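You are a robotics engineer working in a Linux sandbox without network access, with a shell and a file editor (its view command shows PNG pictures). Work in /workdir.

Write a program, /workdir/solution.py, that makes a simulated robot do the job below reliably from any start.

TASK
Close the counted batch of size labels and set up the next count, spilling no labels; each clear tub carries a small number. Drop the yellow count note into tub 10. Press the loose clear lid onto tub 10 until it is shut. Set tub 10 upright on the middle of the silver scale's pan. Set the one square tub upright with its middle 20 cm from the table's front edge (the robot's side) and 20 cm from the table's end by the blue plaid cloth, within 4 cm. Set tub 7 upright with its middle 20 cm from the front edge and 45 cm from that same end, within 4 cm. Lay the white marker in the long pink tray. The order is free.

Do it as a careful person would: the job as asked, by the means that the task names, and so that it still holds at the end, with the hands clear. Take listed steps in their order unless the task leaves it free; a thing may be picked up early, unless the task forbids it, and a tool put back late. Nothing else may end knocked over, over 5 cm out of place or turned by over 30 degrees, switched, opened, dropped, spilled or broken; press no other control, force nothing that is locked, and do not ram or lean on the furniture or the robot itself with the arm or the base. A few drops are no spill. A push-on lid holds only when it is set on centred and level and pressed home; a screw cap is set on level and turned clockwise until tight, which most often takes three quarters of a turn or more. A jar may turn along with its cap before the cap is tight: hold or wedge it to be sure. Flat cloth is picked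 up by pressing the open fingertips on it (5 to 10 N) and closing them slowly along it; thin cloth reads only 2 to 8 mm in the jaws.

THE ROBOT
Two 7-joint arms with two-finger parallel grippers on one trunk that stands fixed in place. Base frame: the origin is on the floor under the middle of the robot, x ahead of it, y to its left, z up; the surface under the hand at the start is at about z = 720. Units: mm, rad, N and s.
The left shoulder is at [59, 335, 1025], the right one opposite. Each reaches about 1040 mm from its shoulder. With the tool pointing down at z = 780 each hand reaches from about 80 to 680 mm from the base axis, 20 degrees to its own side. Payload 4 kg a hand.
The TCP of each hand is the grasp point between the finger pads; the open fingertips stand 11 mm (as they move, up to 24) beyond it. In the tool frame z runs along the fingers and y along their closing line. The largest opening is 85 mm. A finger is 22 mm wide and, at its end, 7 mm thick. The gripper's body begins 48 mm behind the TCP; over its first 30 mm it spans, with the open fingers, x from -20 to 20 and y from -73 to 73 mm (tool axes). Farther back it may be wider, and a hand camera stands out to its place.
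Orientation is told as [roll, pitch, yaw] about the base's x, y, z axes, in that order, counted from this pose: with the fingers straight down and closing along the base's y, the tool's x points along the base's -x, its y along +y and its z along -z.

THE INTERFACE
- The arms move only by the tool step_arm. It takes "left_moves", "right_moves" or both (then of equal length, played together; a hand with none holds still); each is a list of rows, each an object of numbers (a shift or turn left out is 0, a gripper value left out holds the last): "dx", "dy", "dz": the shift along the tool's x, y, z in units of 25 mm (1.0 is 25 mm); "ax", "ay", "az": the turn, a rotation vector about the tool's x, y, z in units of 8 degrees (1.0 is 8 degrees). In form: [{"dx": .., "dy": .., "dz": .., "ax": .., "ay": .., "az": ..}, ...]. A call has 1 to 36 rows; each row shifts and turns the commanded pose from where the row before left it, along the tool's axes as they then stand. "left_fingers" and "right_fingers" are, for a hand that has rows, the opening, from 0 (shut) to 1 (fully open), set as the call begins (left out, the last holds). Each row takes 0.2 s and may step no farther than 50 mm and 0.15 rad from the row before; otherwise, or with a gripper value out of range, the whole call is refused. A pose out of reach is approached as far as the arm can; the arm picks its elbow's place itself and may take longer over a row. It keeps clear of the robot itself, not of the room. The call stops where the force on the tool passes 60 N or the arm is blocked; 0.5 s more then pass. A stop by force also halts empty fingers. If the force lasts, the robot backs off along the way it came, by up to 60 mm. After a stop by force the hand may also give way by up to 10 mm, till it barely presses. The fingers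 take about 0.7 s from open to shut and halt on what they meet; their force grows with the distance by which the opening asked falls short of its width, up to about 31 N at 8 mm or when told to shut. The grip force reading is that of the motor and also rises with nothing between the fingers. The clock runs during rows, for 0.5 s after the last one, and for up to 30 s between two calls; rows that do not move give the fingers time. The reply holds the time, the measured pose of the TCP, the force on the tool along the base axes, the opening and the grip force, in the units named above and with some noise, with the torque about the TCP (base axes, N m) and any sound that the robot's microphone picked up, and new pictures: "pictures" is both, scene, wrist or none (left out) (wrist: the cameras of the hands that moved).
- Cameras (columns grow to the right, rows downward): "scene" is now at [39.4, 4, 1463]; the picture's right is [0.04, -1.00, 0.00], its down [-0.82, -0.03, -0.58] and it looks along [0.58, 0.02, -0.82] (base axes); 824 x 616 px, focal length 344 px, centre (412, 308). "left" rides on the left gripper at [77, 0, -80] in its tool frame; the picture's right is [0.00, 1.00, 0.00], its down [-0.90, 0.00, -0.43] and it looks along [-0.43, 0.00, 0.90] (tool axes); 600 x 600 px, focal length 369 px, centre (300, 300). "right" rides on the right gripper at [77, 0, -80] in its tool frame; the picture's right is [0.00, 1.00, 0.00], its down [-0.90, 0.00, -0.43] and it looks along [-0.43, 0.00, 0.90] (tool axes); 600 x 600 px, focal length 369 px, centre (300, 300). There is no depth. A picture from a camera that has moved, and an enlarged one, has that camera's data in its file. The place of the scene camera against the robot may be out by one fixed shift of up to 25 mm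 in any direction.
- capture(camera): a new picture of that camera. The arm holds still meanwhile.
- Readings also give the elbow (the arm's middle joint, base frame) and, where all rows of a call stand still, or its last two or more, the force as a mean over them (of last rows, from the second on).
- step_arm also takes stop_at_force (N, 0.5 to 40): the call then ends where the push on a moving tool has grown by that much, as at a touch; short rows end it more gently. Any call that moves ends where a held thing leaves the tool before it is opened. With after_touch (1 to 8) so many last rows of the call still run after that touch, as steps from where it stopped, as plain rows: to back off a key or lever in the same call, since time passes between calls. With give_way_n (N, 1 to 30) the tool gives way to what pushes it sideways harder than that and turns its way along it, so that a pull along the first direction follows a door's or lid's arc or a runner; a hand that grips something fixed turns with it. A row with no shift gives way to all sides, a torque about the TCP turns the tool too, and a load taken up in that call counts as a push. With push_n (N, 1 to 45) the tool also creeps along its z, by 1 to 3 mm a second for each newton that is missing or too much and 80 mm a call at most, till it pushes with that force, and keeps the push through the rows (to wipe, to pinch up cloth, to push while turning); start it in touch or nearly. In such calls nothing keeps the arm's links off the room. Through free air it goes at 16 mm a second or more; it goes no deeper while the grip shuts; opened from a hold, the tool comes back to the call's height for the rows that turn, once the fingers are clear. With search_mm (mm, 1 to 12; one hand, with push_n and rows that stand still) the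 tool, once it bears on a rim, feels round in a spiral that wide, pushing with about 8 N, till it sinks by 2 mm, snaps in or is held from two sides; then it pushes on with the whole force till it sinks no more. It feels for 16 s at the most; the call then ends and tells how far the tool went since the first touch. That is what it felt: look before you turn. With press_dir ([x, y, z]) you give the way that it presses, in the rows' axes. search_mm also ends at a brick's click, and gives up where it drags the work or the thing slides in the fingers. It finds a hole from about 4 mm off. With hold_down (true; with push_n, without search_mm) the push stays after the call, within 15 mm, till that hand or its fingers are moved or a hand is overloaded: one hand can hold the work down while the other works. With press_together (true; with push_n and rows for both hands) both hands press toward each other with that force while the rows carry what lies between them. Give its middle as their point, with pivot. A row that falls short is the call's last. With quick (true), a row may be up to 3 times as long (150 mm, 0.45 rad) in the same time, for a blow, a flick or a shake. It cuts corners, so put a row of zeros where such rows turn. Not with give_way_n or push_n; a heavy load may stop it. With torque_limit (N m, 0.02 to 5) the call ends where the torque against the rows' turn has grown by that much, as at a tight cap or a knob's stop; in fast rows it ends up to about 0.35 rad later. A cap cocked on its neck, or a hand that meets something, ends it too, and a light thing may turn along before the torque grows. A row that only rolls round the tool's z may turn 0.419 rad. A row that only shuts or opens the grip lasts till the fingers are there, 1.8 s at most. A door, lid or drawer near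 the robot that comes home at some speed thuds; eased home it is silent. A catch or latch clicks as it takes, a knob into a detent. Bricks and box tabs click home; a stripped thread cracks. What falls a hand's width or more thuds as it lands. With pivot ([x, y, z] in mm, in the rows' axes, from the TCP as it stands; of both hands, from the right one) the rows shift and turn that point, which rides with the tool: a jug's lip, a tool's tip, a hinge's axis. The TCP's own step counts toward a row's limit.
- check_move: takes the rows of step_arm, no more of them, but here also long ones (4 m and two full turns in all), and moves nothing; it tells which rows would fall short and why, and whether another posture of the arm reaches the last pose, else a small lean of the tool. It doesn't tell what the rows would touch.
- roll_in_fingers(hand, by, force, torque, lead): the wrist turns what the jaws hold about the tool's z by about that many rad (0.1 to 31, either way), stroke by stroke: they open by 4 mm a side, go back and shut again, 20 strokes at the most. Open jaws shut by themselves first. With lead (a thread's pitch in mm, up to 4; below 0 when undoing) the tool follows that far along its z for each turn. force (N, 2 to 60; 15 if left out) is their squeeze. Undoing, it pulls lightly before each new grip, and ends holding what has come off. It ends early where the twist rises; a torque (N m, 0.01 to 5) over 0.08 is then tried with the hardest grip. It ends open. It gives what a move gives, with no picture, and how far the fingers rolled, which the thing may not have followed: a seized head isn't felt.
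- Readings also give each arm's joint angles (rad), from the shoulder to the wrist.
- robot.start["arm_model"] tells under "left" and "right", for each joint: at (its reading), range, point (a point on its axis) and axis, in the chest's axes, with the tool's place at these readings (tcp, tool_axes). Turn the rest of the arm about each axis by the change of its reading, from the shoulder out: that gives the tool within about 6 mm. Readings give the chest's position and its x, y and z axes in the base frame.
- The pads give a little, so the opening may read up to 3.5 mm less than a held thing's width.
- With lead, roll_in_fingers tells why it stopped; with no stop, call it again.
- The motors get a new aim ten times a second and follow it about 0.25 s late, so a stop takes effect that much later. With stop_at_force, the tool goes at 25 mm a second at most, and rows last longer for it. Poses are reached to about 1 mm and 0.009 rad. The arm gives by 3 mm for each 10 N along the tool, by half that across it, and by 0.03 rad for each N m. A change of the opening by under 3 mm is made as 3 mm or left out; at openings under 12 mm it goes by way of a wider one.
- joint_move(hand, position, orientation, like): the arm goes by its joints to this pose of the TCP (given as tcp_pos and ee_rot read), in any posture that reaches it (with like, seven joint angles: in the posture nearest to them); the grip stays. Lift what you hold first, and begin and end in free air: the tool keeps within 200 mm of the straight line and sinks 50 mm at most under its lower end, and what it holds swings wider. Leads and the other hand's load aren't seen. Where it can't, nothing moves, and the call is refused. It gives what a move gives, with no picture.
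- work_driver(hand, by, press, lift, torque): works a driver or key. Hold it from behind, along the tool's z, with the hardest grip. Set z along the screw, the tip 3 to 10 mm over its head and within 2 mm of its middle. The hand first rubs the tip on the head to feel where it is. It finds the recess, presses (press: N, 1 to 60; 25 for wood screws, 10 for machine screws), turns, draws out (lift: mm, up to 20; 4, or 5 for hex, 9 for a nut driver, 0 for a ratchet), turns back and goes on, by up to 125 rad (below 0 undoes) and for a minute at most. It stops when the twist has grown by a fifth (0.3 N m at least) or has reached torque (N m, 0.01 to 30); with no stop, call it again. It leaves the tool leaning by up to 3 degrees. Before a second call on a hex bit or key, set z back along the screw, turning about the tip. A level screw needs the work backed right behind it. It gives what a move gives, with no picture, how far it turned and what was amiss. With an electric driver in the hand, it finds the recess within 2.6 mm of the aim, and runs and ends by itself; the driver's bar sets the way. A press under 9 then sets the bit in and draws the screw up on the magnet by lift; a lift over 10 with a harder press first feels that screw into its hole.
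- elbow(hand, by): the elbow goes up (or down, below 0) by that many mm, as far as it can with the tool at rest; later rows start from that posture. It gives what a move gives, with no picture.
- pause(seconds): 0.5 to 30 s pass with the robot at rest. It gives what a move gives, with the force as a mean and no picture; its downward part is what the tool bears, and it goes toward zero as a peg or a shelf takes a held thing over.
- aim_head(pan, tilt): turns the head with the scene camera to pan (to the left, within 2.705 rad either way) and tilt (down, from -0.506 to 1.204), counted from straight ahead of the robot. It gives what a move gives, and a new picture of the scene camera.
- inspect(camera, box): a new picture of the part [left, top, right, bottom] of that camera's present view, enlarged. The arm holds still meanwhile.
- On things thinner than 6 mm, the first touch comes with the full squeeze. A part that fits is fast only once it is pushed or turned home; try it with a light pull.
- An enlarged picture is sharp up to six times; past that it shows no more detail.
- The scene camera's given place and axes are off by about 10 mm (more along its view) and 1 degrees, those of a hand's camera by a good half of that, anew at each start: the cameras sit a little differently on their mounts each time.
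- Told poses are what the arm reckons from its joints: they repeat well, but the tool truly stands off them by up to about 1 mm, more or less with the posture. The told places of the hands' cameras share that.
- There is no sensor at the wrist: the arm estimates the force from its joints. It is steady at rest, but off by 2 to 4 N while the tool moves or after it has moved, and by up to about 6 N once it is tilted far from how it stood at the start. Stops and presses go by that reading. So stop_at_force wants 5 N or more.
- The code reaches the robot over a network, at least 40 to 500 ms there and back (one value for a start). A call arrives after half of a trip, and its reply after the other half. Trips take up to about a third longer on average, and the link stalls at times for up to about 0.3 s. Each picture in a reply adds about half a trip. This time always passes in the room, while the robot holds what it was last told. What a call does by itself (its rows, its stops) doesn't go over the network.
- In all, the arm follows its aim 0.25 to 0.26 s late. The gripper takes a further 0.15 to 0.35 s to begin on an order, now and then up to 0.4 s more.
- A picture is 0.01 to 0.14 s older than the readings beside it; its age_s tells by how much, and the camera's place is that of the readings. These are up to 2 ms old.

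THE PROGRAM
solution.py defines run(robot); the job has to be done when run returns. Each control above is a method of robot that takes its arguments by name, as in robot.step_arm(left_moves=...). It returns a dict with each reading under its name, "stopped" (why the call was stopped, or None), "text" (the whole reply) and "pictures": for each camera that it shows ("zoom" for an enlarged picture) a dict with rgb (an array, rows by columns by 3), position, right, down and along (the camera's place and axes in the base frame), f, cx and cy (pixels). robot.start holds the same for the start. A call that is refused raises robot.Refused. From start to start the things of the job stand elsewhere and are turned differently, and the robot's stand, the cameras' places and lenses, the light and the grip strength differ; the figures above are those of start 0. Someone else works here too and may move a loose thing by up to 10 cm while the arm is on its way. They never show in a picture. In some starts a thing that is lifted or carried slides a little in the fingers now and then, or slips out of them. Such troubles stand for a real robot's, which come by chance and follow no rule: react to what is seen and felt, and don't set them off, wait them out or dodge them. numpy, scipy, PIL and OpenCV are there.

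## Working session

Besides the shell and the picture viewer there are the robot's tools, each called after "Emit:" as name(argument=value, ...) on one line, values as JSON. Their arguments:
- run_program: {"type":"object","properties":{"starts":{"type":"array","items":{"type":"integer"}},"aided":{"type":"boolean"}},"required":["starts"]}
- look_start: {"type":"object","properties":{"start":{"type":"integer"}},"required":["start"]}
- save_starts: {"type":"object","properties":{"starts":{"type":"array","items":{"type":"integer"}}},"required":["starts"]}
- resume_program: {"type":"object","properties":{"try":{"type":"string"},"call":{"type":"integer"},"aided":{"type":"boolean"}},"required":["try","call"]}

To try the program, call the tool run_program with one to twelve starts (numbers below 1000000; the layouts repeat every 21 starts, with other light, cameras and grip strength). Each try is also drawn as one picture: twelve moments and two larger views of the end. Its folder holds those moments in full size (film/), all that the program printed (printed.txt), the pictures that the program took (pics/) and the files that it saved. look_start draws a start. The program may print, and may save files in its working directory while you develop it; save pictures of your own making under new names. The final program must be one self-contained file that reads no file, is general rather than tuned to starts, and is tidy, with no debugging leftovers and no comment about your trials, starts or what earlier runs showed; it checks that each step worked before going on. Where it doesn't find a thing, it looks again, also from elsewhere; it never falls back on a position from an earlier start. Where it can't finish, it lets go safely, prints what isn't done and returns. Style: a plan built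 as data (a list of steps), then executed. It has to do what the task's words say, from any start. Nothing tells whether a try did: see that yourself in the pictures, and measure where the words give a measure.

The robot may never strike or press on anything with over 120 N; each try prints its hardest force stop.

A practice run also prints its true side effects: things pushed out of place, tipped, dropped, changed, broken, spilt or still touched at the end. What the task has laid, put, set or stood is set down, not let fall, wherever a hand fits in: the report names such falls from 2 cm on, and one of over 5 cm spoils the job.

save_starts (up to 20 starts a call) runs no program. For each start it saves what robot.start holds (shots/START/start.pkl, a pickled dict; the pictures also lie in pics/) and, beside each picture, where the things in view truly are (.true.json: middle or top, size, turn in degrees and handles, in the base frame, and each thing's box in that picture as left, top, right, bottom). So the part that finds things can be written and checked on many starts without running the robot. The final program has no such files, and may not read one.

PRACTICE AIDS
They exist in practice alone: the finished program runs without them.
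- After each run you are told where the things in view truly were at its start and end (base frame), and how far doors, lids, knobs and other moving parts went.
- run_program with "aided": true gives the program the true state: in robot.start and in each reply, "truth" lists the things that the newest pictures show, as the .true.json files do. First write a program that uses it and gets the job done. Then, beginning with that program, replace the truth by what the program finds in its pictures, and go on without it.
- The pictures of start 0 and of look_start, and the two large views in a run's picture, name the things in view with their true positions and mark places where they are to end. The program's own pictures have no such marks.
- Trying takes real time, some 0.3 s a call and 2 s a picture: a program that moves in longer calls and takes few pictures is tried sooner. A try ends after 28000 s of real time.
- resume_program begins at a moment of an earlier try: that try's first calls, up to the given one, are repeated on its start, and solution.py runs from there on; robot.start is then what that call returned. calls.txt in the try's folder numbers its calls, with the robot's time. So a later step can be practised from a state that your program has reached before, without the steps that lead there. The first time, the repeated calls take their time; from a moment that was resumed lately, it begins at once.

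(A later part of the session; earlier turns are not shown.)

Emit:
run_program(starts=[4201,4207,4210,4211,4212,4219])

```text
start 4201: the program ran to its end; ended at 583 s after 265 calls; force stops 0; side effects: none; picture: runs/059_start4201/film.png
truly, at the start (base frame, mm): count note middle [540.0, 310.0, 721.0], its own corners [[511.0, 323.0, 722.0], [526.0, 282.0, 722.0], [569.0, 297.0, 720.0], [554.0, 338.0, 720.0]], 100% lying open; number 10 tub middle [482.0, 89.0, 749.0], turned 14.0 degrees; kitchen scale pan top [488.0, -250.0, 738.0], turned -90.0 degrees; marker pen middle [734.0, 58.0, 727.0], turned -37.0 degrees; pen tray top [626.0, -185.0, 724.0], turned -90.0 degrees; number 7 tub middle [828.0, -34.0, 742.0], turned -101.0 degrees; square number 8 tub middle [749.0, 257.0, 756.0], turned -90.0 degrees; tub lid middle [500.0, -70.0, 723.0], turned -90.0 degrees; kitchen scale middle [470.0, -250.0, 729.0], turned -90.0 degrees; kitchen scale tare button middle [384.0, -305.0, 739.0], slid to -0.0 (shut 0.0, open 2.0); long pink tray middle [626.0, -185.0, 725.0], turned -90.0 degrees; count slip middle [627.0, -3.0, 724.0], its own corners [[615.0, 5.0, 725.0], [620.0, -16.0, 725.0], [638.0, -11.0, 725.0], [633.0, 10.0, 725.0]], 100% lying open
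truly, at the end (base frame, mm): count note middle [526.0, -240.0, 765.0], its own corners [[530.0, -218.0, 787.0], [531.0, -262.0, 788.0], [523.0, -262.0, 742.0], [521.0, -218.0, 742.0]], 21% lying open; number 10 tub middle [485.0, -248.0, 767.0], turned 1.0 degrees; kitchen scale pan top [488.0, -250.0, 738.0], turned -90.0 degrees; marker pen middle [633.0, -189.0, 731.0], turned 0.0 degrees; pen tray top [625.0, -185.0, 724.0], turned -90.0 degrees; number 7 tub middle [529.0, 98.0, 742.0], turned -101.0 degrees; square number 8 tub middle [529.0, 348.0, 756.0], turned -91.0 degrees; xxxl size label middle [495.0, 349.0, 754.0], its own corners [[482.0, 345.0, 755.0], [492.0, 336.0, 755.0], [509.0, 353.0, 752.0], [499.0, 363.0, 753.0]], 100% lying open; xxxl size label middle [495.0, 398.0, 728.0], its own corners [[484.0, 407.0, 726.0], [481.0, 393.0, 728.0], [505.0, 388.0, 729.0], [508.0, 402.0, 728.0]], 100% lying open; xxxl size label middle [477.0, 384.0, 727.0], its own corners [[483.0, 397.0, 725.0], [469.0, 395.0, 725.0], [472.0, 371.0, 727.0], [486.0, 373.0, 728.0]], 100% lying open; xxxl size label middle [511.0, 402.0, 729.0], its own corners [[499.0, 408.0, 730.0], [500.0, 394.0, 730.0], [524.0, 395.0, 728.0], [523.0, 409.0, 728.0]], 100% lying open; xxxl size label middle [486.0, 378.0, 730.0], its own corners [[490.0, 364.0, 731.0], [500.0, 374.0, 733.0], [483.0, 391.0, 729.0], [473.0, 382.0, 728.0]], 100% lying open; xxxl size label middle [508.0, 390.0, 731.0], its own corners [[522.0, 389.0, 729.0], [514.0, 377.0, 729.0], [494.0, 391.0, 731.0], [502.0, 402.0, 732.0]], 100% lying open; xxxl size label middle [497.0, 374.0, 729.0], its own corners [[484.0, 368.0, 729.0], [496.0, 360.0, 729.0], [509.0, 380.0, 729.0], [498.0, 388.0, 730.0]], 100% lying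 open; xxxl size label middle [531.0, 399.0, 730.0], its own corners [[542.0, 407.0, 728.0], [529.0, 412.0, 725.0], [519.0, 391.0, 731.0], [532.0, 386.0, 734.0]], 100% lying open; xxxl size label middle [518.0, 377.0, 731.0], its own corners [[504.0, 380.0, 732.0], [514.0, 391.0, 731.0], [531.0, 374.0, 730.0], [522.0, 364.0, 730.0]], 100% lying open
truly, parts that move: kitchen scale tare button slides from 0 (shut) to 2 (open) mm: -0 at the start, -0 to -0 on the way, -0 at the end
[265] All steps are done.
calls 265 cpu 35

start 4207: the program ran to its end; ended at 503 s after 276 calls; force stops 0; side effects: none; picture: runs/059_start4207/film.png
truly, at the start (base frame, mm): count note middle [490.0, 310.0, 721.0], its own corners [[461.0, 323.0, 722.0], [476.0, 282.0, 722.0], [519.0, 297.0, 720.0], [504.0, 338.0, 720.0]], 100% lying open; number 10 tub middle [380.0, 99.0, 749.0], turned -123.0 degrees; kitchen scale pan top [438.0, -250.0, 738.0], turned -90.0 degrees; marker pen middle [684.0, 58.0, 727.0], turned -37.0 degrees; pen tray top [575.0, -185.0, 724.0], turned -90.0 degrees; number 7 tub middle [778.0, -34.0, 742.0], turned -101.0 degrees; square number 8 tub middle [700.0, 256.0, 756.0], turned -90.0 degrees; long pink tray middle [575.0, -185.0, 725.0], turned -90.0 degrees; tub lid middle [450.0, -70.0, 723.0], turned -90.0 degrees; count slip middle [576.0, -3.0, 724.0], its own corners [[565.0, 5.0, 725.0], [570.0, -16.0, 725.0], [588.0, -12.0, 725.0], [583.0, 10.0, 725.0]], 100% lying open; kitchen scale middle [420.0, -250.0, 729.0], turned -90.0 degrees; tape tag middle [633.0, 10.0, 721.0], turned -72.0 degrees; eraser middle [704.0, 12.0, 723.0], turned -57.0 degrees; filled mailing bag middle [670.0, -363.0, 765.0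]; kitchen scale tare button middle [334.0, -305.0, 739.0], slid to -0.0 (shut 0.0, open 2.0); stray blank label middle [702.0, 42.0, 721.0], its own corners [[690.0, 35.0, 721.0], [702.0, 28.0, 721.0], [714.0, 50.0, 721.0], [701.0, 56.0, 721.0]], 100% lying open
truly, at the end (base frame, mm): count note middle [482.0, -273.0, 768.0], its own corners [[457.0, -253.0, 766.0], [461.0, -296.0, 775.0], [507.0, -292.0, 772.0], [502.0, -249.0, 763.0]], 100% lying open; number 10 tub middle [438.0, -252.0, 767.0], turned -90.0 degrees; kitchen scale pan top [438.0, -250.0, 738.0], turned -90.0 degrees; marker pen middle [575.0, -189.0, 731.0], turned 0.0 degrees; pen tray top [575.0, -185.0, 724.0], turned -90.0 degrees; number 7 tub middle [480.0, 99.0, 742.0], turned -101.0 degrees; square number 8 tub middle [481.0, 349.0, 756.0], turned -89.0 degrees; xxxl size label middle [443.0, 398.0, 728.0], its own corners [[433.0, 407.0, 727.0], [430.0, 394.0, 728.0], [454.0, 389.0, 729.0], [457.0, 403.0, 728.0]], 100% lying open; xxxl size label middle [461.0, 403.0, 729.0], its own corners [[448.0, 409.0, 729.0], [450.0, 395.0, 730.0], [474.0, 397.0, 729.0], [472.0, 411.0, 727.0]], 100% lying open; xxxl size label middle [458.0, 389.0, 730.0], its own corners [[471.0, 389.0, 729.0], [464.0, 377.0, 729.0], [444.0, 389.0, 731.0], [451.0, 401.0, 732.0]], 100% lying open; xxxl size label middle [434.0, 379.0, 730.0], its own corners [[439.0, 366.0, 731.0], [448.0, 376.0, 732.0], [430.0, 392.0, 728.0], [421.0, 381.0, 728.0]], 100% lying open; xxxl size label middle [427.0, 385.0, 726.0], its own corners [[431.0, 398.0, 725.0], [418.0, 395.0, 725.0], [422.0, 372.0, 727.0], [436.0, 375.0, 728.0]], 100% lying open; xxxl size label middle [483.0, 400.0, 729.0], its own corners [[493.0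, 409.0, 728.0], [480.0, 413.0, 725.0], [473.0, 391.0, 730.0], [486.0, 387.0, 734.0]], 100% lying open; xxxl size label middle [449.0, 390.0, 726.0], its own corners [[438.0, 397.0, 726.0], [437.0, 383.0, 726.0], [461.0, 383.0, 726.0], [461.0, 397.0, 726.0]], 100% lying open; xxxl size label middle [468.0, 391.0, 727.0], its own corners [[465.0, 378.0, 728.0], [478.0, 382.0, 726.0], [472.0, 405.0, 727.0], [458.0, 401.0, 728.0]], 100% lying open; xxxl size label middle [443.0, 376.0, 729.0], its own corners [[452.0, 366.0, 729.0], [456.0, 380.0, 730.0], [433.0, 386.0, 728.0], [429.0, 373.0, 729.0]], 100% lying open
truly, parts that move: kitchen scale tare button slides from 0 (shut) to 2 (open) mm: -0 at the start, -0 to -0 on the way, -0 at the end
[208] set the square tub in its place: what the left hand held has left its fingers
[276] All steps are done.
calls 276 cpu 33

start 4210: the program ran to its end; ended at 548 s after 277 calls; force stops 0; side effects: none; picture: runs/059_start4210/film.png
truly, at the start (base frame, mm): count note middle [490.0, 260.0, 721.0], its own corners [[461.0, 273.0, 722.0], [476.0, 232.0, 722.0], [519.0, 247.0, 720.0], [504.0, 288.0, 720.0]], 100% lying open; number 10 tub middle [390.0, 32.0, 749.0], turned -80.0 degrees; kitchen scale pan top [438.0, -300.0, 738.0], turned -90.0 degrees; marker pen middle [684.0, 8.0, 727.0], turned -37.0 degrees; pen tray top [576.0, -235.0, 724.0], turned -90.0 degrees; number 7 tub middle [778.0, -84.0, 742.0], turned -101.0 degrees; square number 8 tub middle [699.0, 207.0, 756.0], turned -90.0 degrees; xxxl size label middle [647.0, 243.0, 727.0], its own corners [[653.0, 256.0, 725.0], [639.0, 254.0, 725.0], [642.0, 230.0, 727.0], [656.0, 232.0, 728.0]], 100% lying open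; xxxl size label middle [655.0, 236.0, 730.0], its own corners [[659.0, 222.0, 731.0], [668.0, 232.0, 733.0], [652.0, 249.0, 728.0], [642.0, 239.0, 728.0]], 100% lying open; xxxl size label middle [650.0, 214.0, 729.0], its own corners [[659.0, 224.0, 730.0], [645.0, 227.0, 729.0], [641.0, 203.0, 728.0], [654.0, 201.0, 730.0]], 100% lying open; xxxl size label middle [650.0, 233.0, 726.0], its own corners [[662.0, 225.0, 726.0], [649.0, 219.0, 728.0], [639.0, 240.0, 725.0], [652.0, 246.0, 726.0]], 100% lying open; xxxl size label middle [642.0, 182.0, 728.0], its own corners [[648.0, 194.0, 730.0], [636.0, 194.0, 725.0], [635.0, 170.0, 726.0], [648.0, 170.0, 733.0]], 100% lying open; xxxl size label middle [657.0, 208.0, 731.0], its own corners [[649.0, 197.0, 732.0], [643.0, 210.0, 732.0], [665.0, 219.0, 730.0], [671.0, 206.0, 730.0]], 100% lying open; xxxl size label middle [661.0, 207.0, 732.0], its own corners [[648.0, 205.0, 733.0], [657.0, 194.0, 734.0], [675.0, 210.0, 730.0], [665.0, 221.0, 731.0]], 100% lying open; xxl size label middle [651.0, 198.0, 727.0], its own corners [[653.0, 184.0, 726.0], [640.0, 190.0, 725.0], [649.0, 212.0, 728.0], [662.0, 206.0, 728.0]], 100% lying open; xxxl size label middle [663.0, 234.0, 729.0], its own corners [[672.0, 224.0, 729.0], [677.0, 237.0, 730.0], [654.0, 244.0, 728.0], [650.0, 231.0, 729.0]], 100% lying open
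truly, at the end (base frame, mm): count note middle [382.0, -282.0, 768.0], its own corners [[393.0, -256.0, 784.0], [372.0, -262.0, 745.0], [371.0, -308.0, 753.0], [391.0, -302.0, 791.0]], 60% lying open; number 10 tub middle [437.0, -301.0, 767.0], turned -90.0 degrees; kitchen scale pan top [438.0, -300.0, 738.0], turned -90.0 degrees; marker pen middle [576.0, -235.0, 731.0], turned 0.0 degrees; pen tray top [576.0, -235.0, 724.0], turned -90.0 degrees; number 7 tub middle [482.0, 48.0, 742.0], turned -101.0 degrees; work table top [665.0, -350.0, 720.0], turned -90.0 degrees; square number 8 tub middle [482.0, 299.0, 756.0], turned -90.0 degrees; tub lid middle [437.0, -301.0, 795.0], turned -90.0 degrees; kitchen scale tare button middle [334.0, -355.0, 739.0], slid to -0.0 (shut 0.0, open 2.0); xxxl size label middle [463.0, 353.0, 729.0], its own corners [[450.0, 360.0, 729.0], [451.0, 346.0, 730.0], [475.0, 347.0, 728.0], [474.0, 361.0, 727.0]], 100% lying open; xxxl size label middle [481.0, 350.0, 730.0], its own corners [[493.0, 357.0, 729.0], [480.0, 363.0, 726.0], [470.0, 342.0, 731.0], [483.0, 337.0, 734.0]], 100% lying open; xxxl size label middle [459.0, 339.0, 730.0], its own corners [[472.0, 338.0, 730.0], [465.0, 327.0, 729.0], [445.0, 340.0, 731.0], [452.0, 351.0, 732.0]], 100% lying open; xxxl size label middle [429.0, 335.0, 727.0], its own corners [[434.0, 348.0, 725.0], [420.0, 346.0, 725.0], [424.0, 322.0, 727.0], [438.0, 325.0, 728.0]], 100% lying open; xxxl size label middle [435.0, 329.0, 730.0], its own corners [[438.0, 316.0, 731.0], [449.0, 326.0, 732.0], [432.0, 343.0, 728.0], [422.0, 333.0, 728.0]], 100% lying open; xxxl size label middle [445.0, 326.0, 729.0], its own corners [[454.0, 316.0, 729.0], [458.0, 329.0, 730.0], [435.0, 336.0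, 728.0], [431.0, 323.0, 729.0]], 100% lying open
truly, parts that move: kitchen scale tare button slides from 0 (shut) to 2 (open) mm: -0 at the start, -0 to -0 on the way, -0 at the end
[277] All steps are done.
calls 277 cpu 35

start 4211: the program ran to its end; ended at 595 s after 293 calls; force stops 0; side effects: none; picture: runs/059_start4211/film.png
truly, at the start (base frame, mm): count note middle [540.0, 260.0, 721.0], its own corners [[511.0, 273.0, 722.0], [526.0, 232.0, 722.0], [569.0, 247.0, 720.0], [554.0, 288.0, 720.0]], 100% lying open; number 10 tub middle [482.0, 59.0, 749.0], turned -152.0 degrees; kitchen scale pan top [488.0, -300.0, 738.0], turned -90.0 degrees; marker pen middle [734.0, 8.0, 727.0], turned -37.0 degrees; pen tray top [626.0, -235.0, 724.0], turned -90.0 degrees; number 7 tub middle [828.0, -84.0, 742.0], turned -101.0 degrees; square number 8 tub middle [749.0, 207.0, 756.0], turned -90.0 degrees; tub lid middle [500.0, -120.0, 723.0], turned -90.0 degrees; kitchen scale middle [470.0, -300.0, 729.0], turned -90.0 degrees; xxxl size label middle [697.0, 243.0, 727.0], its own corners [[703.0, 256.0, 725.0], [689.0, 254.0, 725.0], [692.0, 230.0, 727.0], [706.0, 232.0, 728.0]], 100% lying open; xxxl size label middle [705.0, 236.0, 730.0], its own corners [[709.0, 222.0, 731.0], [718.0, 232.0, 733.0], [702.0, 249.0, 728.0], [692.0, 239.0, 728.0]], 100% lying open; xxxl size label middle [700.0, 214.0, 729.0], its own corners [[709.0, 224.0, 730.0], [695.0, 227.0, 729.0], [691.0, 203.0, 728.0], [704.0, 201.0, 730.0]], 100% lying open; xxxl size label middle [692.0, 182.0, 728.0], its own corners [[698.0, 194.0, 730.0], [686.0, 194.0, 725.0], [685.0, 170.0, 726.0], [698.0, 170.0, 733.0]], 100% lying open; xxxl size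 label middle [707.0, 208.0, 731.0], its own corners [[699.0, 197.0, 732.0], [693.0, 210.0, 732.0], [715.0, 219.0, 730.0], [721.0, 206.0, 730.0]], 100% lying open; xxxl size label middle [714.0, 256.0, 728.0], its own corners [[703.0, 265.0, 727.0], [700.0, 251.0, 728.0], [724.0, 247.0, 729.0], [727.0, 260.0, 728.0]], 100% lying open; xxxl size label middle [711.0, 207.0, 732.0], its own corners [[698.0, 205.0, 733.0], [707.0, 194.0, 734.0], [725.0, 210.0, 730.0], [715.0, 221.0, 731.0]], 100% lying open
truly, at the end (base frame, mm): count note middle [505.0, -250.0, 772.0], its own corners [[527.0, -267.0, 757.0], [529.0, -231.0, 783.0], [483.0, -232.0, 787.0], [481.0, -268.0, 762.0]], 92% lying open; number 10 tub middle [486.0, -299.0, 767.0], turned 180.0 degrees; kitchen scale pan top [488.0, -300.0, 738.0], turned -90.0 degrees; marker pen middle [626.0, -236.0, 731.0], turned 1.0 degrees; pen tray top [625.0, -235.0, 724.0], turned -90.0 degrees; number 7 tub middle [531.0, 50.0, 742.0], turned -101.0 degrees; square number 8 tub middle [532.0, 299.0, 756.0], turned -90.0 degrees; tub lid middle [486.0, -299.0, 795.0], turned 180.0 degrees; kitchen scale tare button middle [384.0, -355.0, 739.0], slid to -0.0 (shut 0.0, open 2.0); xxxl size label middle [514.0, 354.0, 729.0], its own corners [[501.0, 360.0, 729.0], [502.0, 346.0, 730.0], [526.0, 347.0, 728.0], [525.0, 361.0, 727.0]], 100% lying open; xxxl size label middle [486.0, 330.0, 730.0], its own corners [[490.0, 316.0, 731.0], [499.0, 326.0, 732.0], [483.0, 343.0, 728.0], [473.0, 333.0, 728.0]], 100% lying open; xxxl size label middle [509.0, 340.0, 730.0], its own corners [[522.0, 339.0, 729.0], [514.0, 327.0, 729.0], [495.0, 341.0, 731.0], [503.0, 352.0, 732.0]], 100% lying open; xxxl size label middle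 [533.0, 350.0, 730.0], its own corners [[543.0, 359.0, 728.0], [530.0, 363.0, 725.0], [523.0, 341.0, 731.0], [536.0, 337.0, 734.0]], 100% lying open; xxxl size label middle [495.0, 326.0, 729.0], its own corners [[505.0, 316.0, 729.0], [509.0, 330.0, 730.0], [486.0, 337.0, 728.0], [482.0, 323.0, 729.0]], 100% lying open; xxxl size label middle [483.0, 325.0, 726.0], its own corners [[494.0, 317.0, 726.0], [481.0, 311.0, 728.0], [471.0, 333.0, 725.0], [484.0, 339.0, 726.0]], 100% lying open; xxxl size label middle [499.0, 325.0, 728.0], its own corners [[486.0, 319.0, 729.0], [498.0, 311.0, 729.0], [511.0, 330.0, 728.0], [500.0, 338.0, 729.0]], 100% lying open
truly, parts that move: kitchen scale tare button slides from 0 (shut) to 2 (open) mm: -0 at the start, -0 to -0 on the way, -0 at the end
[139] press the lid onto tub 10: what the right hand held has left its fingers
[159] press the lid onto tub 10: what the right hand held has left its fingers
[293] All steps are done.
calls 293 cpu 36

start 4212: the program ran to its end; ended at 464 s after 254 calls; force stops 0; side effects: none; picture: runs/059_start4212/film.png
truly, at the start (base frame, mm): count note middle [490.0, 260.0, 721.0], its own corners [[461.0, 273.0, 722.0], [476.0, 232.0, 722.0], [519.0, 247.0, 720.0], [504.0, 288.0, 720.0]], 100% lying open; number 10 tub middle [438.0, 46.0, 749.0], turned 71.0 degrees; kitchen scale pan top [438.0, -300.0, 738.0], turned -90.0 degrees; marker pen middle [684.0, 8.0, 727.0], turned -37.0 degrees; pen tray top [575.0, -235.0, 724.0], turned -90.0 degrees; number 7 tub middle [778.0, -84.0, 742.0], turned -101.0 degrees; square number 8 tub middle [700.0, 206.0, 756.0], turned -90.0 degrees; tub lid middle [450.0, -120.0, 723.0], turned -90.0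 degrees; kitchen scale middle [420.0, -300.0, 729.0], turned -90.0 degrees; long pink tray middle [575.0, -235.0, 725.0], turned -90.0 degrees; count slip middle [576.0, -53.0, 724.0], its own corners [[565.0, -45.0, 725.0], [570.0, -66.0, 725.0], [588.0, -62.0, 725.0], [583.0, -40.0, 725.0]], 100% lying open; kitchen scale tare button middle [334.0, -355.0, 739.0], slid to -0.0 (shut 0.0, open 2.0); xxxl size label middle [647.0, 243.0, 727.0], its own corners [[653.0, 256.0, 725.0], [639.0, 254.0, 725.0], [642.0, 230.0, 727.0], [656.0, 232.0, 728.0]], 100% lying open; xxxl size label middle [655.0, 236.0, 730.0], its own corners [[659.0, 222.0, 731.0], [668.0, 232.0, 733.0], [652.0, 249.0, 728.0], [642.0, 239.0, 728.0]], 100% lying open; xxxl size label middle [650.0, 214.0, 729.0], its own corners [[659.0, 224.0, 730.0], [645.0, 227.0, 729.0], [641.0, 203.0, 728.0], [654.0, 201.0, 730.0]], 100% lying open; tape tag middle [633.0, -40.0, 721.0], turned -72.0 degrees
truly, at the end (base frame, mm): number 10 tub middle [438.0, -302.0, 767.0], turned 90.0 degrees; kitchen scale pan top [438.0, -300.0, 738.0], turned -90.0 degrees; marker pen middle [573.0, -237.0, 731.0], turned 0.0 degrees; pen tray top [572.0, -235.0, 724.0], turned -90.0 degrees; number 7 tub middle [480.0, 50.0, 742.0], turned -101.0 degrees; work table top [665.0, -350.0, 720.0], turned -90.0 degrees; square number 8 tub middle [480.0, 299.0, 756.0], turned -90.0 degrees; tub lid middle [438.0, -302.0, 795.0], turned -89.0 degrees; kitchen scale tare button middle [334.0, -355.0, 739.0], slid to -0.0 (shut 0.0, open 2.0); xxxl size label middle [462.0, 353.0, 729.0], its own corners [[449.0, 359.0, 729.0], [450.0, 345.0, 730.0], [474.0, 347.0, 728.0], [473.0, 361.0, 727.0]], 100% lying open; xxxl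 size label middle [480.0, 349.0, 730.0], its own corners [[492.0, 356.0, 729.0], [480.0, 363.0, 727.0], [468.0, 343.0, 730.0], [480.0, 336.0, 733.0]], 100% lying open; xxxl size label middle [458.0, 340.0, 730.0], its own corners [[472.0, 339.0, 730.0], [464.0, 327.0, 729.0], [444.0, 341.0, 731.0], [452.0, 352.0, 732.0]], 100% lying open; xxxl size label middle [428.0, 335.0, 727.0], its own corners [[433.0, 348.0, 725.0], [419.0, 346.0, 725.0], [423.0, 322.0, 727.0], [437.0, 325.0, 728.0]], 100% lying open; xxxl size label middle [449.0, 340.0, 726.0], its own corners [[437.0, 347.0, 726.0], [437.0, 333.0, 726.0], [461.0, 333.0, 726.0], [461.0, 347.0, 726.0]], 100% lying open; xxxl size label middle [435.0, 329.0, 730.0], its own corners [[438.0, 316.0, 731.0], [448.0, 326.0, 732.0], [431.0, 342.0, 728.0], [422.0, 333.0, 728.0]], 100% lying open; xxxl size label middle [444.0, 300.0, 750.0], its own corners [[430.0, 297.0, 751.0], [440.0, 287.0, 751.0], [457.0, 303.0, 748.0], [448.0, 313.0, 749.0]], 100% lying open
truly, parts that move: kitchen scale tare button slides from 0 (shut) to 2 (open) mm: -0 at the start, -0 to -0 on the way, -0 at the end
[254] All steps are done.
calls 254 cpu 35

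start 4219: the program ran to its end; ended at 523 s after 259 calls; force stops 0; side effects: none; picture: runs/059_start4219/film.png
truly, at the start (base frame, mm): count note middle [540.0, 310.0, 721.0], its own corners [[511.0, 323.0, 722.0], [526.0, 282.0, 722.0], [569.0, 297.0, 720.0], [554.0, 338.0, 720.0]], 100% lying open; number 10 tub middle [465.0, 86.0, 749.0], turned -118.0 degrees; kitchen scale pan top [488.0, -250.0, 738.0], turned -90.0 degrees; marker pen middle [734.0, 58.0, 727.0], turned -37.0 degrees; pen tray top [625.0, -185.0, 724.0], turned -90.0 degrees; number 7 tub middle [828.0, -34.0, 742.0], turned -101.0 degrees; square number 8 tub middle [750.0, 256.0, 756.0], turned -90.0 degrees; tub lid middle [500.0, -70.0, 723.0], turned -90.0 degrees; kitchen scale middle [470.0, -250.0, 729.0], turned -90.0 degrees; kitchen scale tare button middle [384.0, -305.0, 739.0], slid to -0.0 (shut 0.0, open 2.0); long pink tray middle [625.0, -185.0, 725.0], turned -90.0 degrees; count slip middle [626.0, -3.0, 724.0], its own corners [[615.0, 5.0, 725.0], [620.0, -16.0, 725.0], [638.0, -12.0, 725.0], [633.0, 10.0, 725.0]], 100% lying open; xxxl size label middle [692.0, 232.0, 728.0], its own corners [[699.0, 244.0, 730.0], [686.0, 243.0, 725.0], [685.0, 220.0, 726.0], [698.0, 220.0, 733.0]], 100% lying open; xxxl size label middle [700.0, 264.0, 729.0], its own corners [[709.0, 274.0, 730.0], [695.0, 277.0, 729.0], [691.0, 253.0, 728.0], [704.0, 251.0, 730.0]], 100% lying open; xxxl size label middle [698.0, 293.0, 727.0], its own corners [[703.0, 306.0, 725.0], [689.0, 304.0, 725.0], [692.0, 280.0, 727.0], [706.0, 282.0, 728.0]], 100% lying open; xxxl size label middle [705.0, 286.0, 730.0], its own corners [[709.0, 272.0, 731.0], [718.0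, 282.0, 733.0], [702.0, 299.0, 728.0], [692.0, 289.0, 728.0]], 100% lying open
truly, at the end (base frame, mm): count note middle [438.0, -235.0, 756.0], its own corners [[453.0, -259.0, 742.0], [417.0, -255.0, 768.0], [422.0, -210.0, 768.0], [458.0, -214.0, 742.0]], 93% lying open; number 10 tub middle [486.0, -253.0, 767.0], turned -90.0 degrees; kitchen scale pan top [488.0, -250.0, 738.0], turned -90.0 degrees; marker pen middle [625.0, -189.0, 731.0], turned 0.0 degrees; pen tray top [624.0, -185.0, 724.0], turned -90.0 degrees; number 7 tub middle [529.0, 99.0, 742.0], turned -102.0 degrees; square number 8 tub middle [532.0, 350.0, 756.0], turned -89.0 degrees; xxxl size label middle [496.0, 400.0, 728.0], its own corners [[486.0, 409.0, 726.0], [483.0, 395.0, 727.0], [507.0, 391.0, 729.0], [509.0, 404.0, 728.0]], 100% lying open; xxxl size label middle [480.0, 387.0, 727.0], its own corners [[485.0, 399.0, 725.0], [471.0, 397.0, 726.0], [475.0, 374.0, 727.0], [489.0, 376.0, 728.0]], 100% lying open; xxxl size label middle [514.0, 405.0, 729.0], its own corners [[501.0, 411.0, 729.0], [502.0, 397.0, 730.0], [526.0, 398.0, 728.0], [525.0, 412.0, 727.0]], 100% lying open; xxxl size label middle [487.0, 380.0, 730.0], its own corners [[490.0, 367.0, 731.0], [500.0, 377.0, 732.0], [483.0, 394.0, 728.0], [474.0, 384.0, 728.0]], 100% lying open; xxxl size label middle [510.0, 390.0, 730.0], its own corners [[524.0, 390.0, 730.0], [516.0, 378.0, 729.0], [496.0, 391.0, 731.0], [504.0, 403.0, 732.0]], 100% lying open; xxxl size label middle [496.0, 378.0, 729.0], its own corners [[505.0, 367.0, 729.0], [509.0, 381.0, 730.0], [486.0, 388.0, 728.0], [482.0, 374.0, 729.0]], 100% lying open; xxxl size label middle [483.0, 376.0, 726.0], its own corners [[494.0, 368.0, 726.0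], [482.0, 362.0, 728.0], [471.0, 384.0, 725.0], [484.0, 390.0, 726.0]], 100% lying open; xxxl size label middle [532.0, 401.0, 730.0], its own corners [[544.0, 409.0, 729.0], [531.0, 414.0, 726.0], [521.0, 393.0, 731.0], [534.0, 388.0, 734.0]], 100% lying open; xxxl size label middle [499.0, 376.0, 728.0], its own corners [[487.0, 370.0, 729.0], [498.0, 362.0, 729.0], [512.0, 381.0, 729.0], [500.0, 389.0, 729.0]], 100% lying open
truly, parts that move: kitchen scale tare button slides from 0 (shut) to 2 (open) mm: -0 at the start, -0 to -0 on the way, -0 at the end
[259] All steps are done.
calls 259 cpu 33
```

```bash
cd /workdir; dev/lg.sh 059_start4211 135 166 | cut -c1-130; echo; dev/lg.sh 059_start4201 44 62 | cut -c1-130; echo; grep -c change runs/059_*/log.txt; grep "=====" runs/059_start4210/log.txt | tr '\n' ' ' | cut -c1-700
```

```text
[135] r 5 s5 [501.3 -169.3 745.3] [0 0 0] w 26.0 F [0.7, -0.1, 2.6] TOUCH4
[136] r 1 [501.4 -169.3 746] [0 0 0] w 26.0 
[137] r 1 f0.0 [500.8 -169.8 746.2] [0 0 0] w 12.0 
[138] r 1 [500.8 -169.8 746.2] [0 0 0] w 12.0 
[139] r 11 [502.3 -169.8 799.3] [0 0 -0] w 0.0 F [1.2, 0.3, 0.3] LEFT8
[139] PRINT press the lid onto tub 10: what the right hand held has left its fingers
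[140] r 1 f0.14 [502.1 -169.7 799.1] [0 0 -0] w 12.0 
[141] r 1 [502.1 -169.7 799.1] [0 0 -0] w 12.0 
[142] r 4 [501.5 -170.2 900.5] [0 0 -0] w 12.0 
[143] r 1 f1.0 [501.5 -169.9 900.4] [0 0 -0] w 84.8 
[144] r 3 [556.8 -120.7 856.5] [0 15 0] w 84.8 
[145] fit the lid [502.1 -132.5 724] yaw 0.8 s 1.00 v 1.00 
[146] r 3 [568 -119.7 900.7] [0 15 0] w 84.8 
[147] joint r 0 [534.1 40.6 909.2] [0 15 -20] w 84.8 
[148] fit tub 10 [483.4 59 776.5] yaw -62.6 s 1.00 v 1.00 
[149] joint r 0 [502.8 -182.1 900.2] [0 0 -179] w 84.8 
[150] r 1 f0.31 [502.9 -182 900.1] [0 0 -179] w 26.3 
[151] r 2 [502.2 -182.8 855.1] [0 0 -179] w 26.3 
[152] fit the lid [500.9 -133.7 724] yaw 0.7 s 1.00 v 0.87 
[153] r 3 [502.2 -183 779.2] [0 0 -179] w 26.3 
[154] r 3 s8 [501.8 -184.2 751.5] [0 0 -179] w 26.3 F [0.7, -0.7, 2.0] 
[155] r 6 s5 [501.8 -183.3 745] [0 0 -180] w 26.3 F [0.5, -0.4, 3.3] TOUCH6
[156] r 1 [501.7 -183.4 745.8] [0 0 -180] w 26.3 
[157] r 1 f0.0 [501.7 -183.4 745.8] [0 0 -180] w 12.0 
[158] r 1 [501.6 -183.5 745.8] [0 0 -180] w 12.0 
[159] r 11 [501.9 -183.5 807.3] [0 0 -180] w 0.0 F [-0.4, 0.6, -0.5] LEFT9
[159] PRINT press the lid onto tub 10: what the right hand held has left its fingers
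[160] r 1 f0.14 [501.8 -183.6 807.3] [0 0 -180] w 12.0 
[161] r 1 [501.8 -183.6 807.3] [0 0 -180] w 12.0 
[162] r 3 [501.6 -184.4 900.5] [0 0 -180] w 12.0 
[163] r 1 f1.0 [501.6 -184.2 900] [0 0 -180] w 85.1 
[164] r 3 [448.3 -133.8 857] [0 15 180] w 85.1 
[165] fit the lid [502.7 -150 724] yaw 1.7 s 1.00 v 1.00 
[166] r 3 [436.4 -133.4 899.5] [0 15 -180] w 85.1 

[44] l 1 f0.28 [705 75.7 900.2] [-15 0 52] w 23.9 
[45] l 2 [703.7 75.9 854.4] [-15 0 52] w 23.9 
[46] fit the marker [727.2 50 727] yaw 52.6 s 1.00 v 1.00 
[47] l 3 [721.2 65.1 783.2] [-15 0 53] w 23.9 
[48] l 3 s8 [726.6 59.7 753.2] [-15 0 53] w 23.9 F [0.9, -3.0, -1.9] 
[49] l 5 s5 [727.6 60.1 747.4] [-15 0 53] w 23.9 F [0.9, -2.8, -0.7] TOUCH5
[50] l 1 [727.6 60 748.7] [-15 0 53] w 23.9 
[51] l 1 f0.0 [727.7 60 747.6] [-15 0 53] w 13.3 
[52] l 1 [727.8 60 747.7] [-15 0 53] w 13.3 
[53] l 5 [727 60.3 783.3] [-15 0 53] w 13.3 
[54] l 19 [619.5 -191.7 780.8] [-15 0 90] w 13.3 
[55] l 11 s5 [620.3 -191.8 755.5] [-15 0 90] w 13.3 F [3.4, -1.0, 0.2] 
[56] l 1 f0.22 [620.3 -191.9 756] [-15 0 90] w 19.4 
[57] l 1 [620.3 -191.9 755.9] [-15 0 90] w 19.4 
[58] l 4 [612.3 -192.7 784.8] [-15 0 90] w 19.4 
[59] l 4 [595.7 -192.6 900.2] [-15 0 90] w 19.4 
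[60] joint l 0 [400.1 520.3 1040] [0 0 90] w 19.4 
[61] l 1 f1.0 [400.2 520.2 1039.9] [0 0 90] w 85.1 
[62] joint r 0 [572.4 -185.6 966.3] [0 15 -180] w 85.1 

runs/059_start4201/log.txt:11
runs/059_start4207/log.txt:9
runs/059_start4210/log.txt:18
runs/059_start4211/log.txt:11
runs/059_start4212/log.txt:10
runs/059_start4219/log.txt:11
[0] ===== look over the table [35] ===== lay the marker in the tray [63] ===== drop the note into tub 10 [140] ===== press the lid onto tub 10 [180] ===== set tub 10 on the scale [210] ===== set the square tub in its place [230] ===== set tub 7 in its place [257] ===== lay the marker in the tray [263] ===== drop the note into tub 10 [263] ===== press the lid onto tub 10 [263] ===== set tub 10 on the scale [269] ===== set the square tub in its place [272] ===== set tub 7 in its place [275] ===== take the hands away 
```

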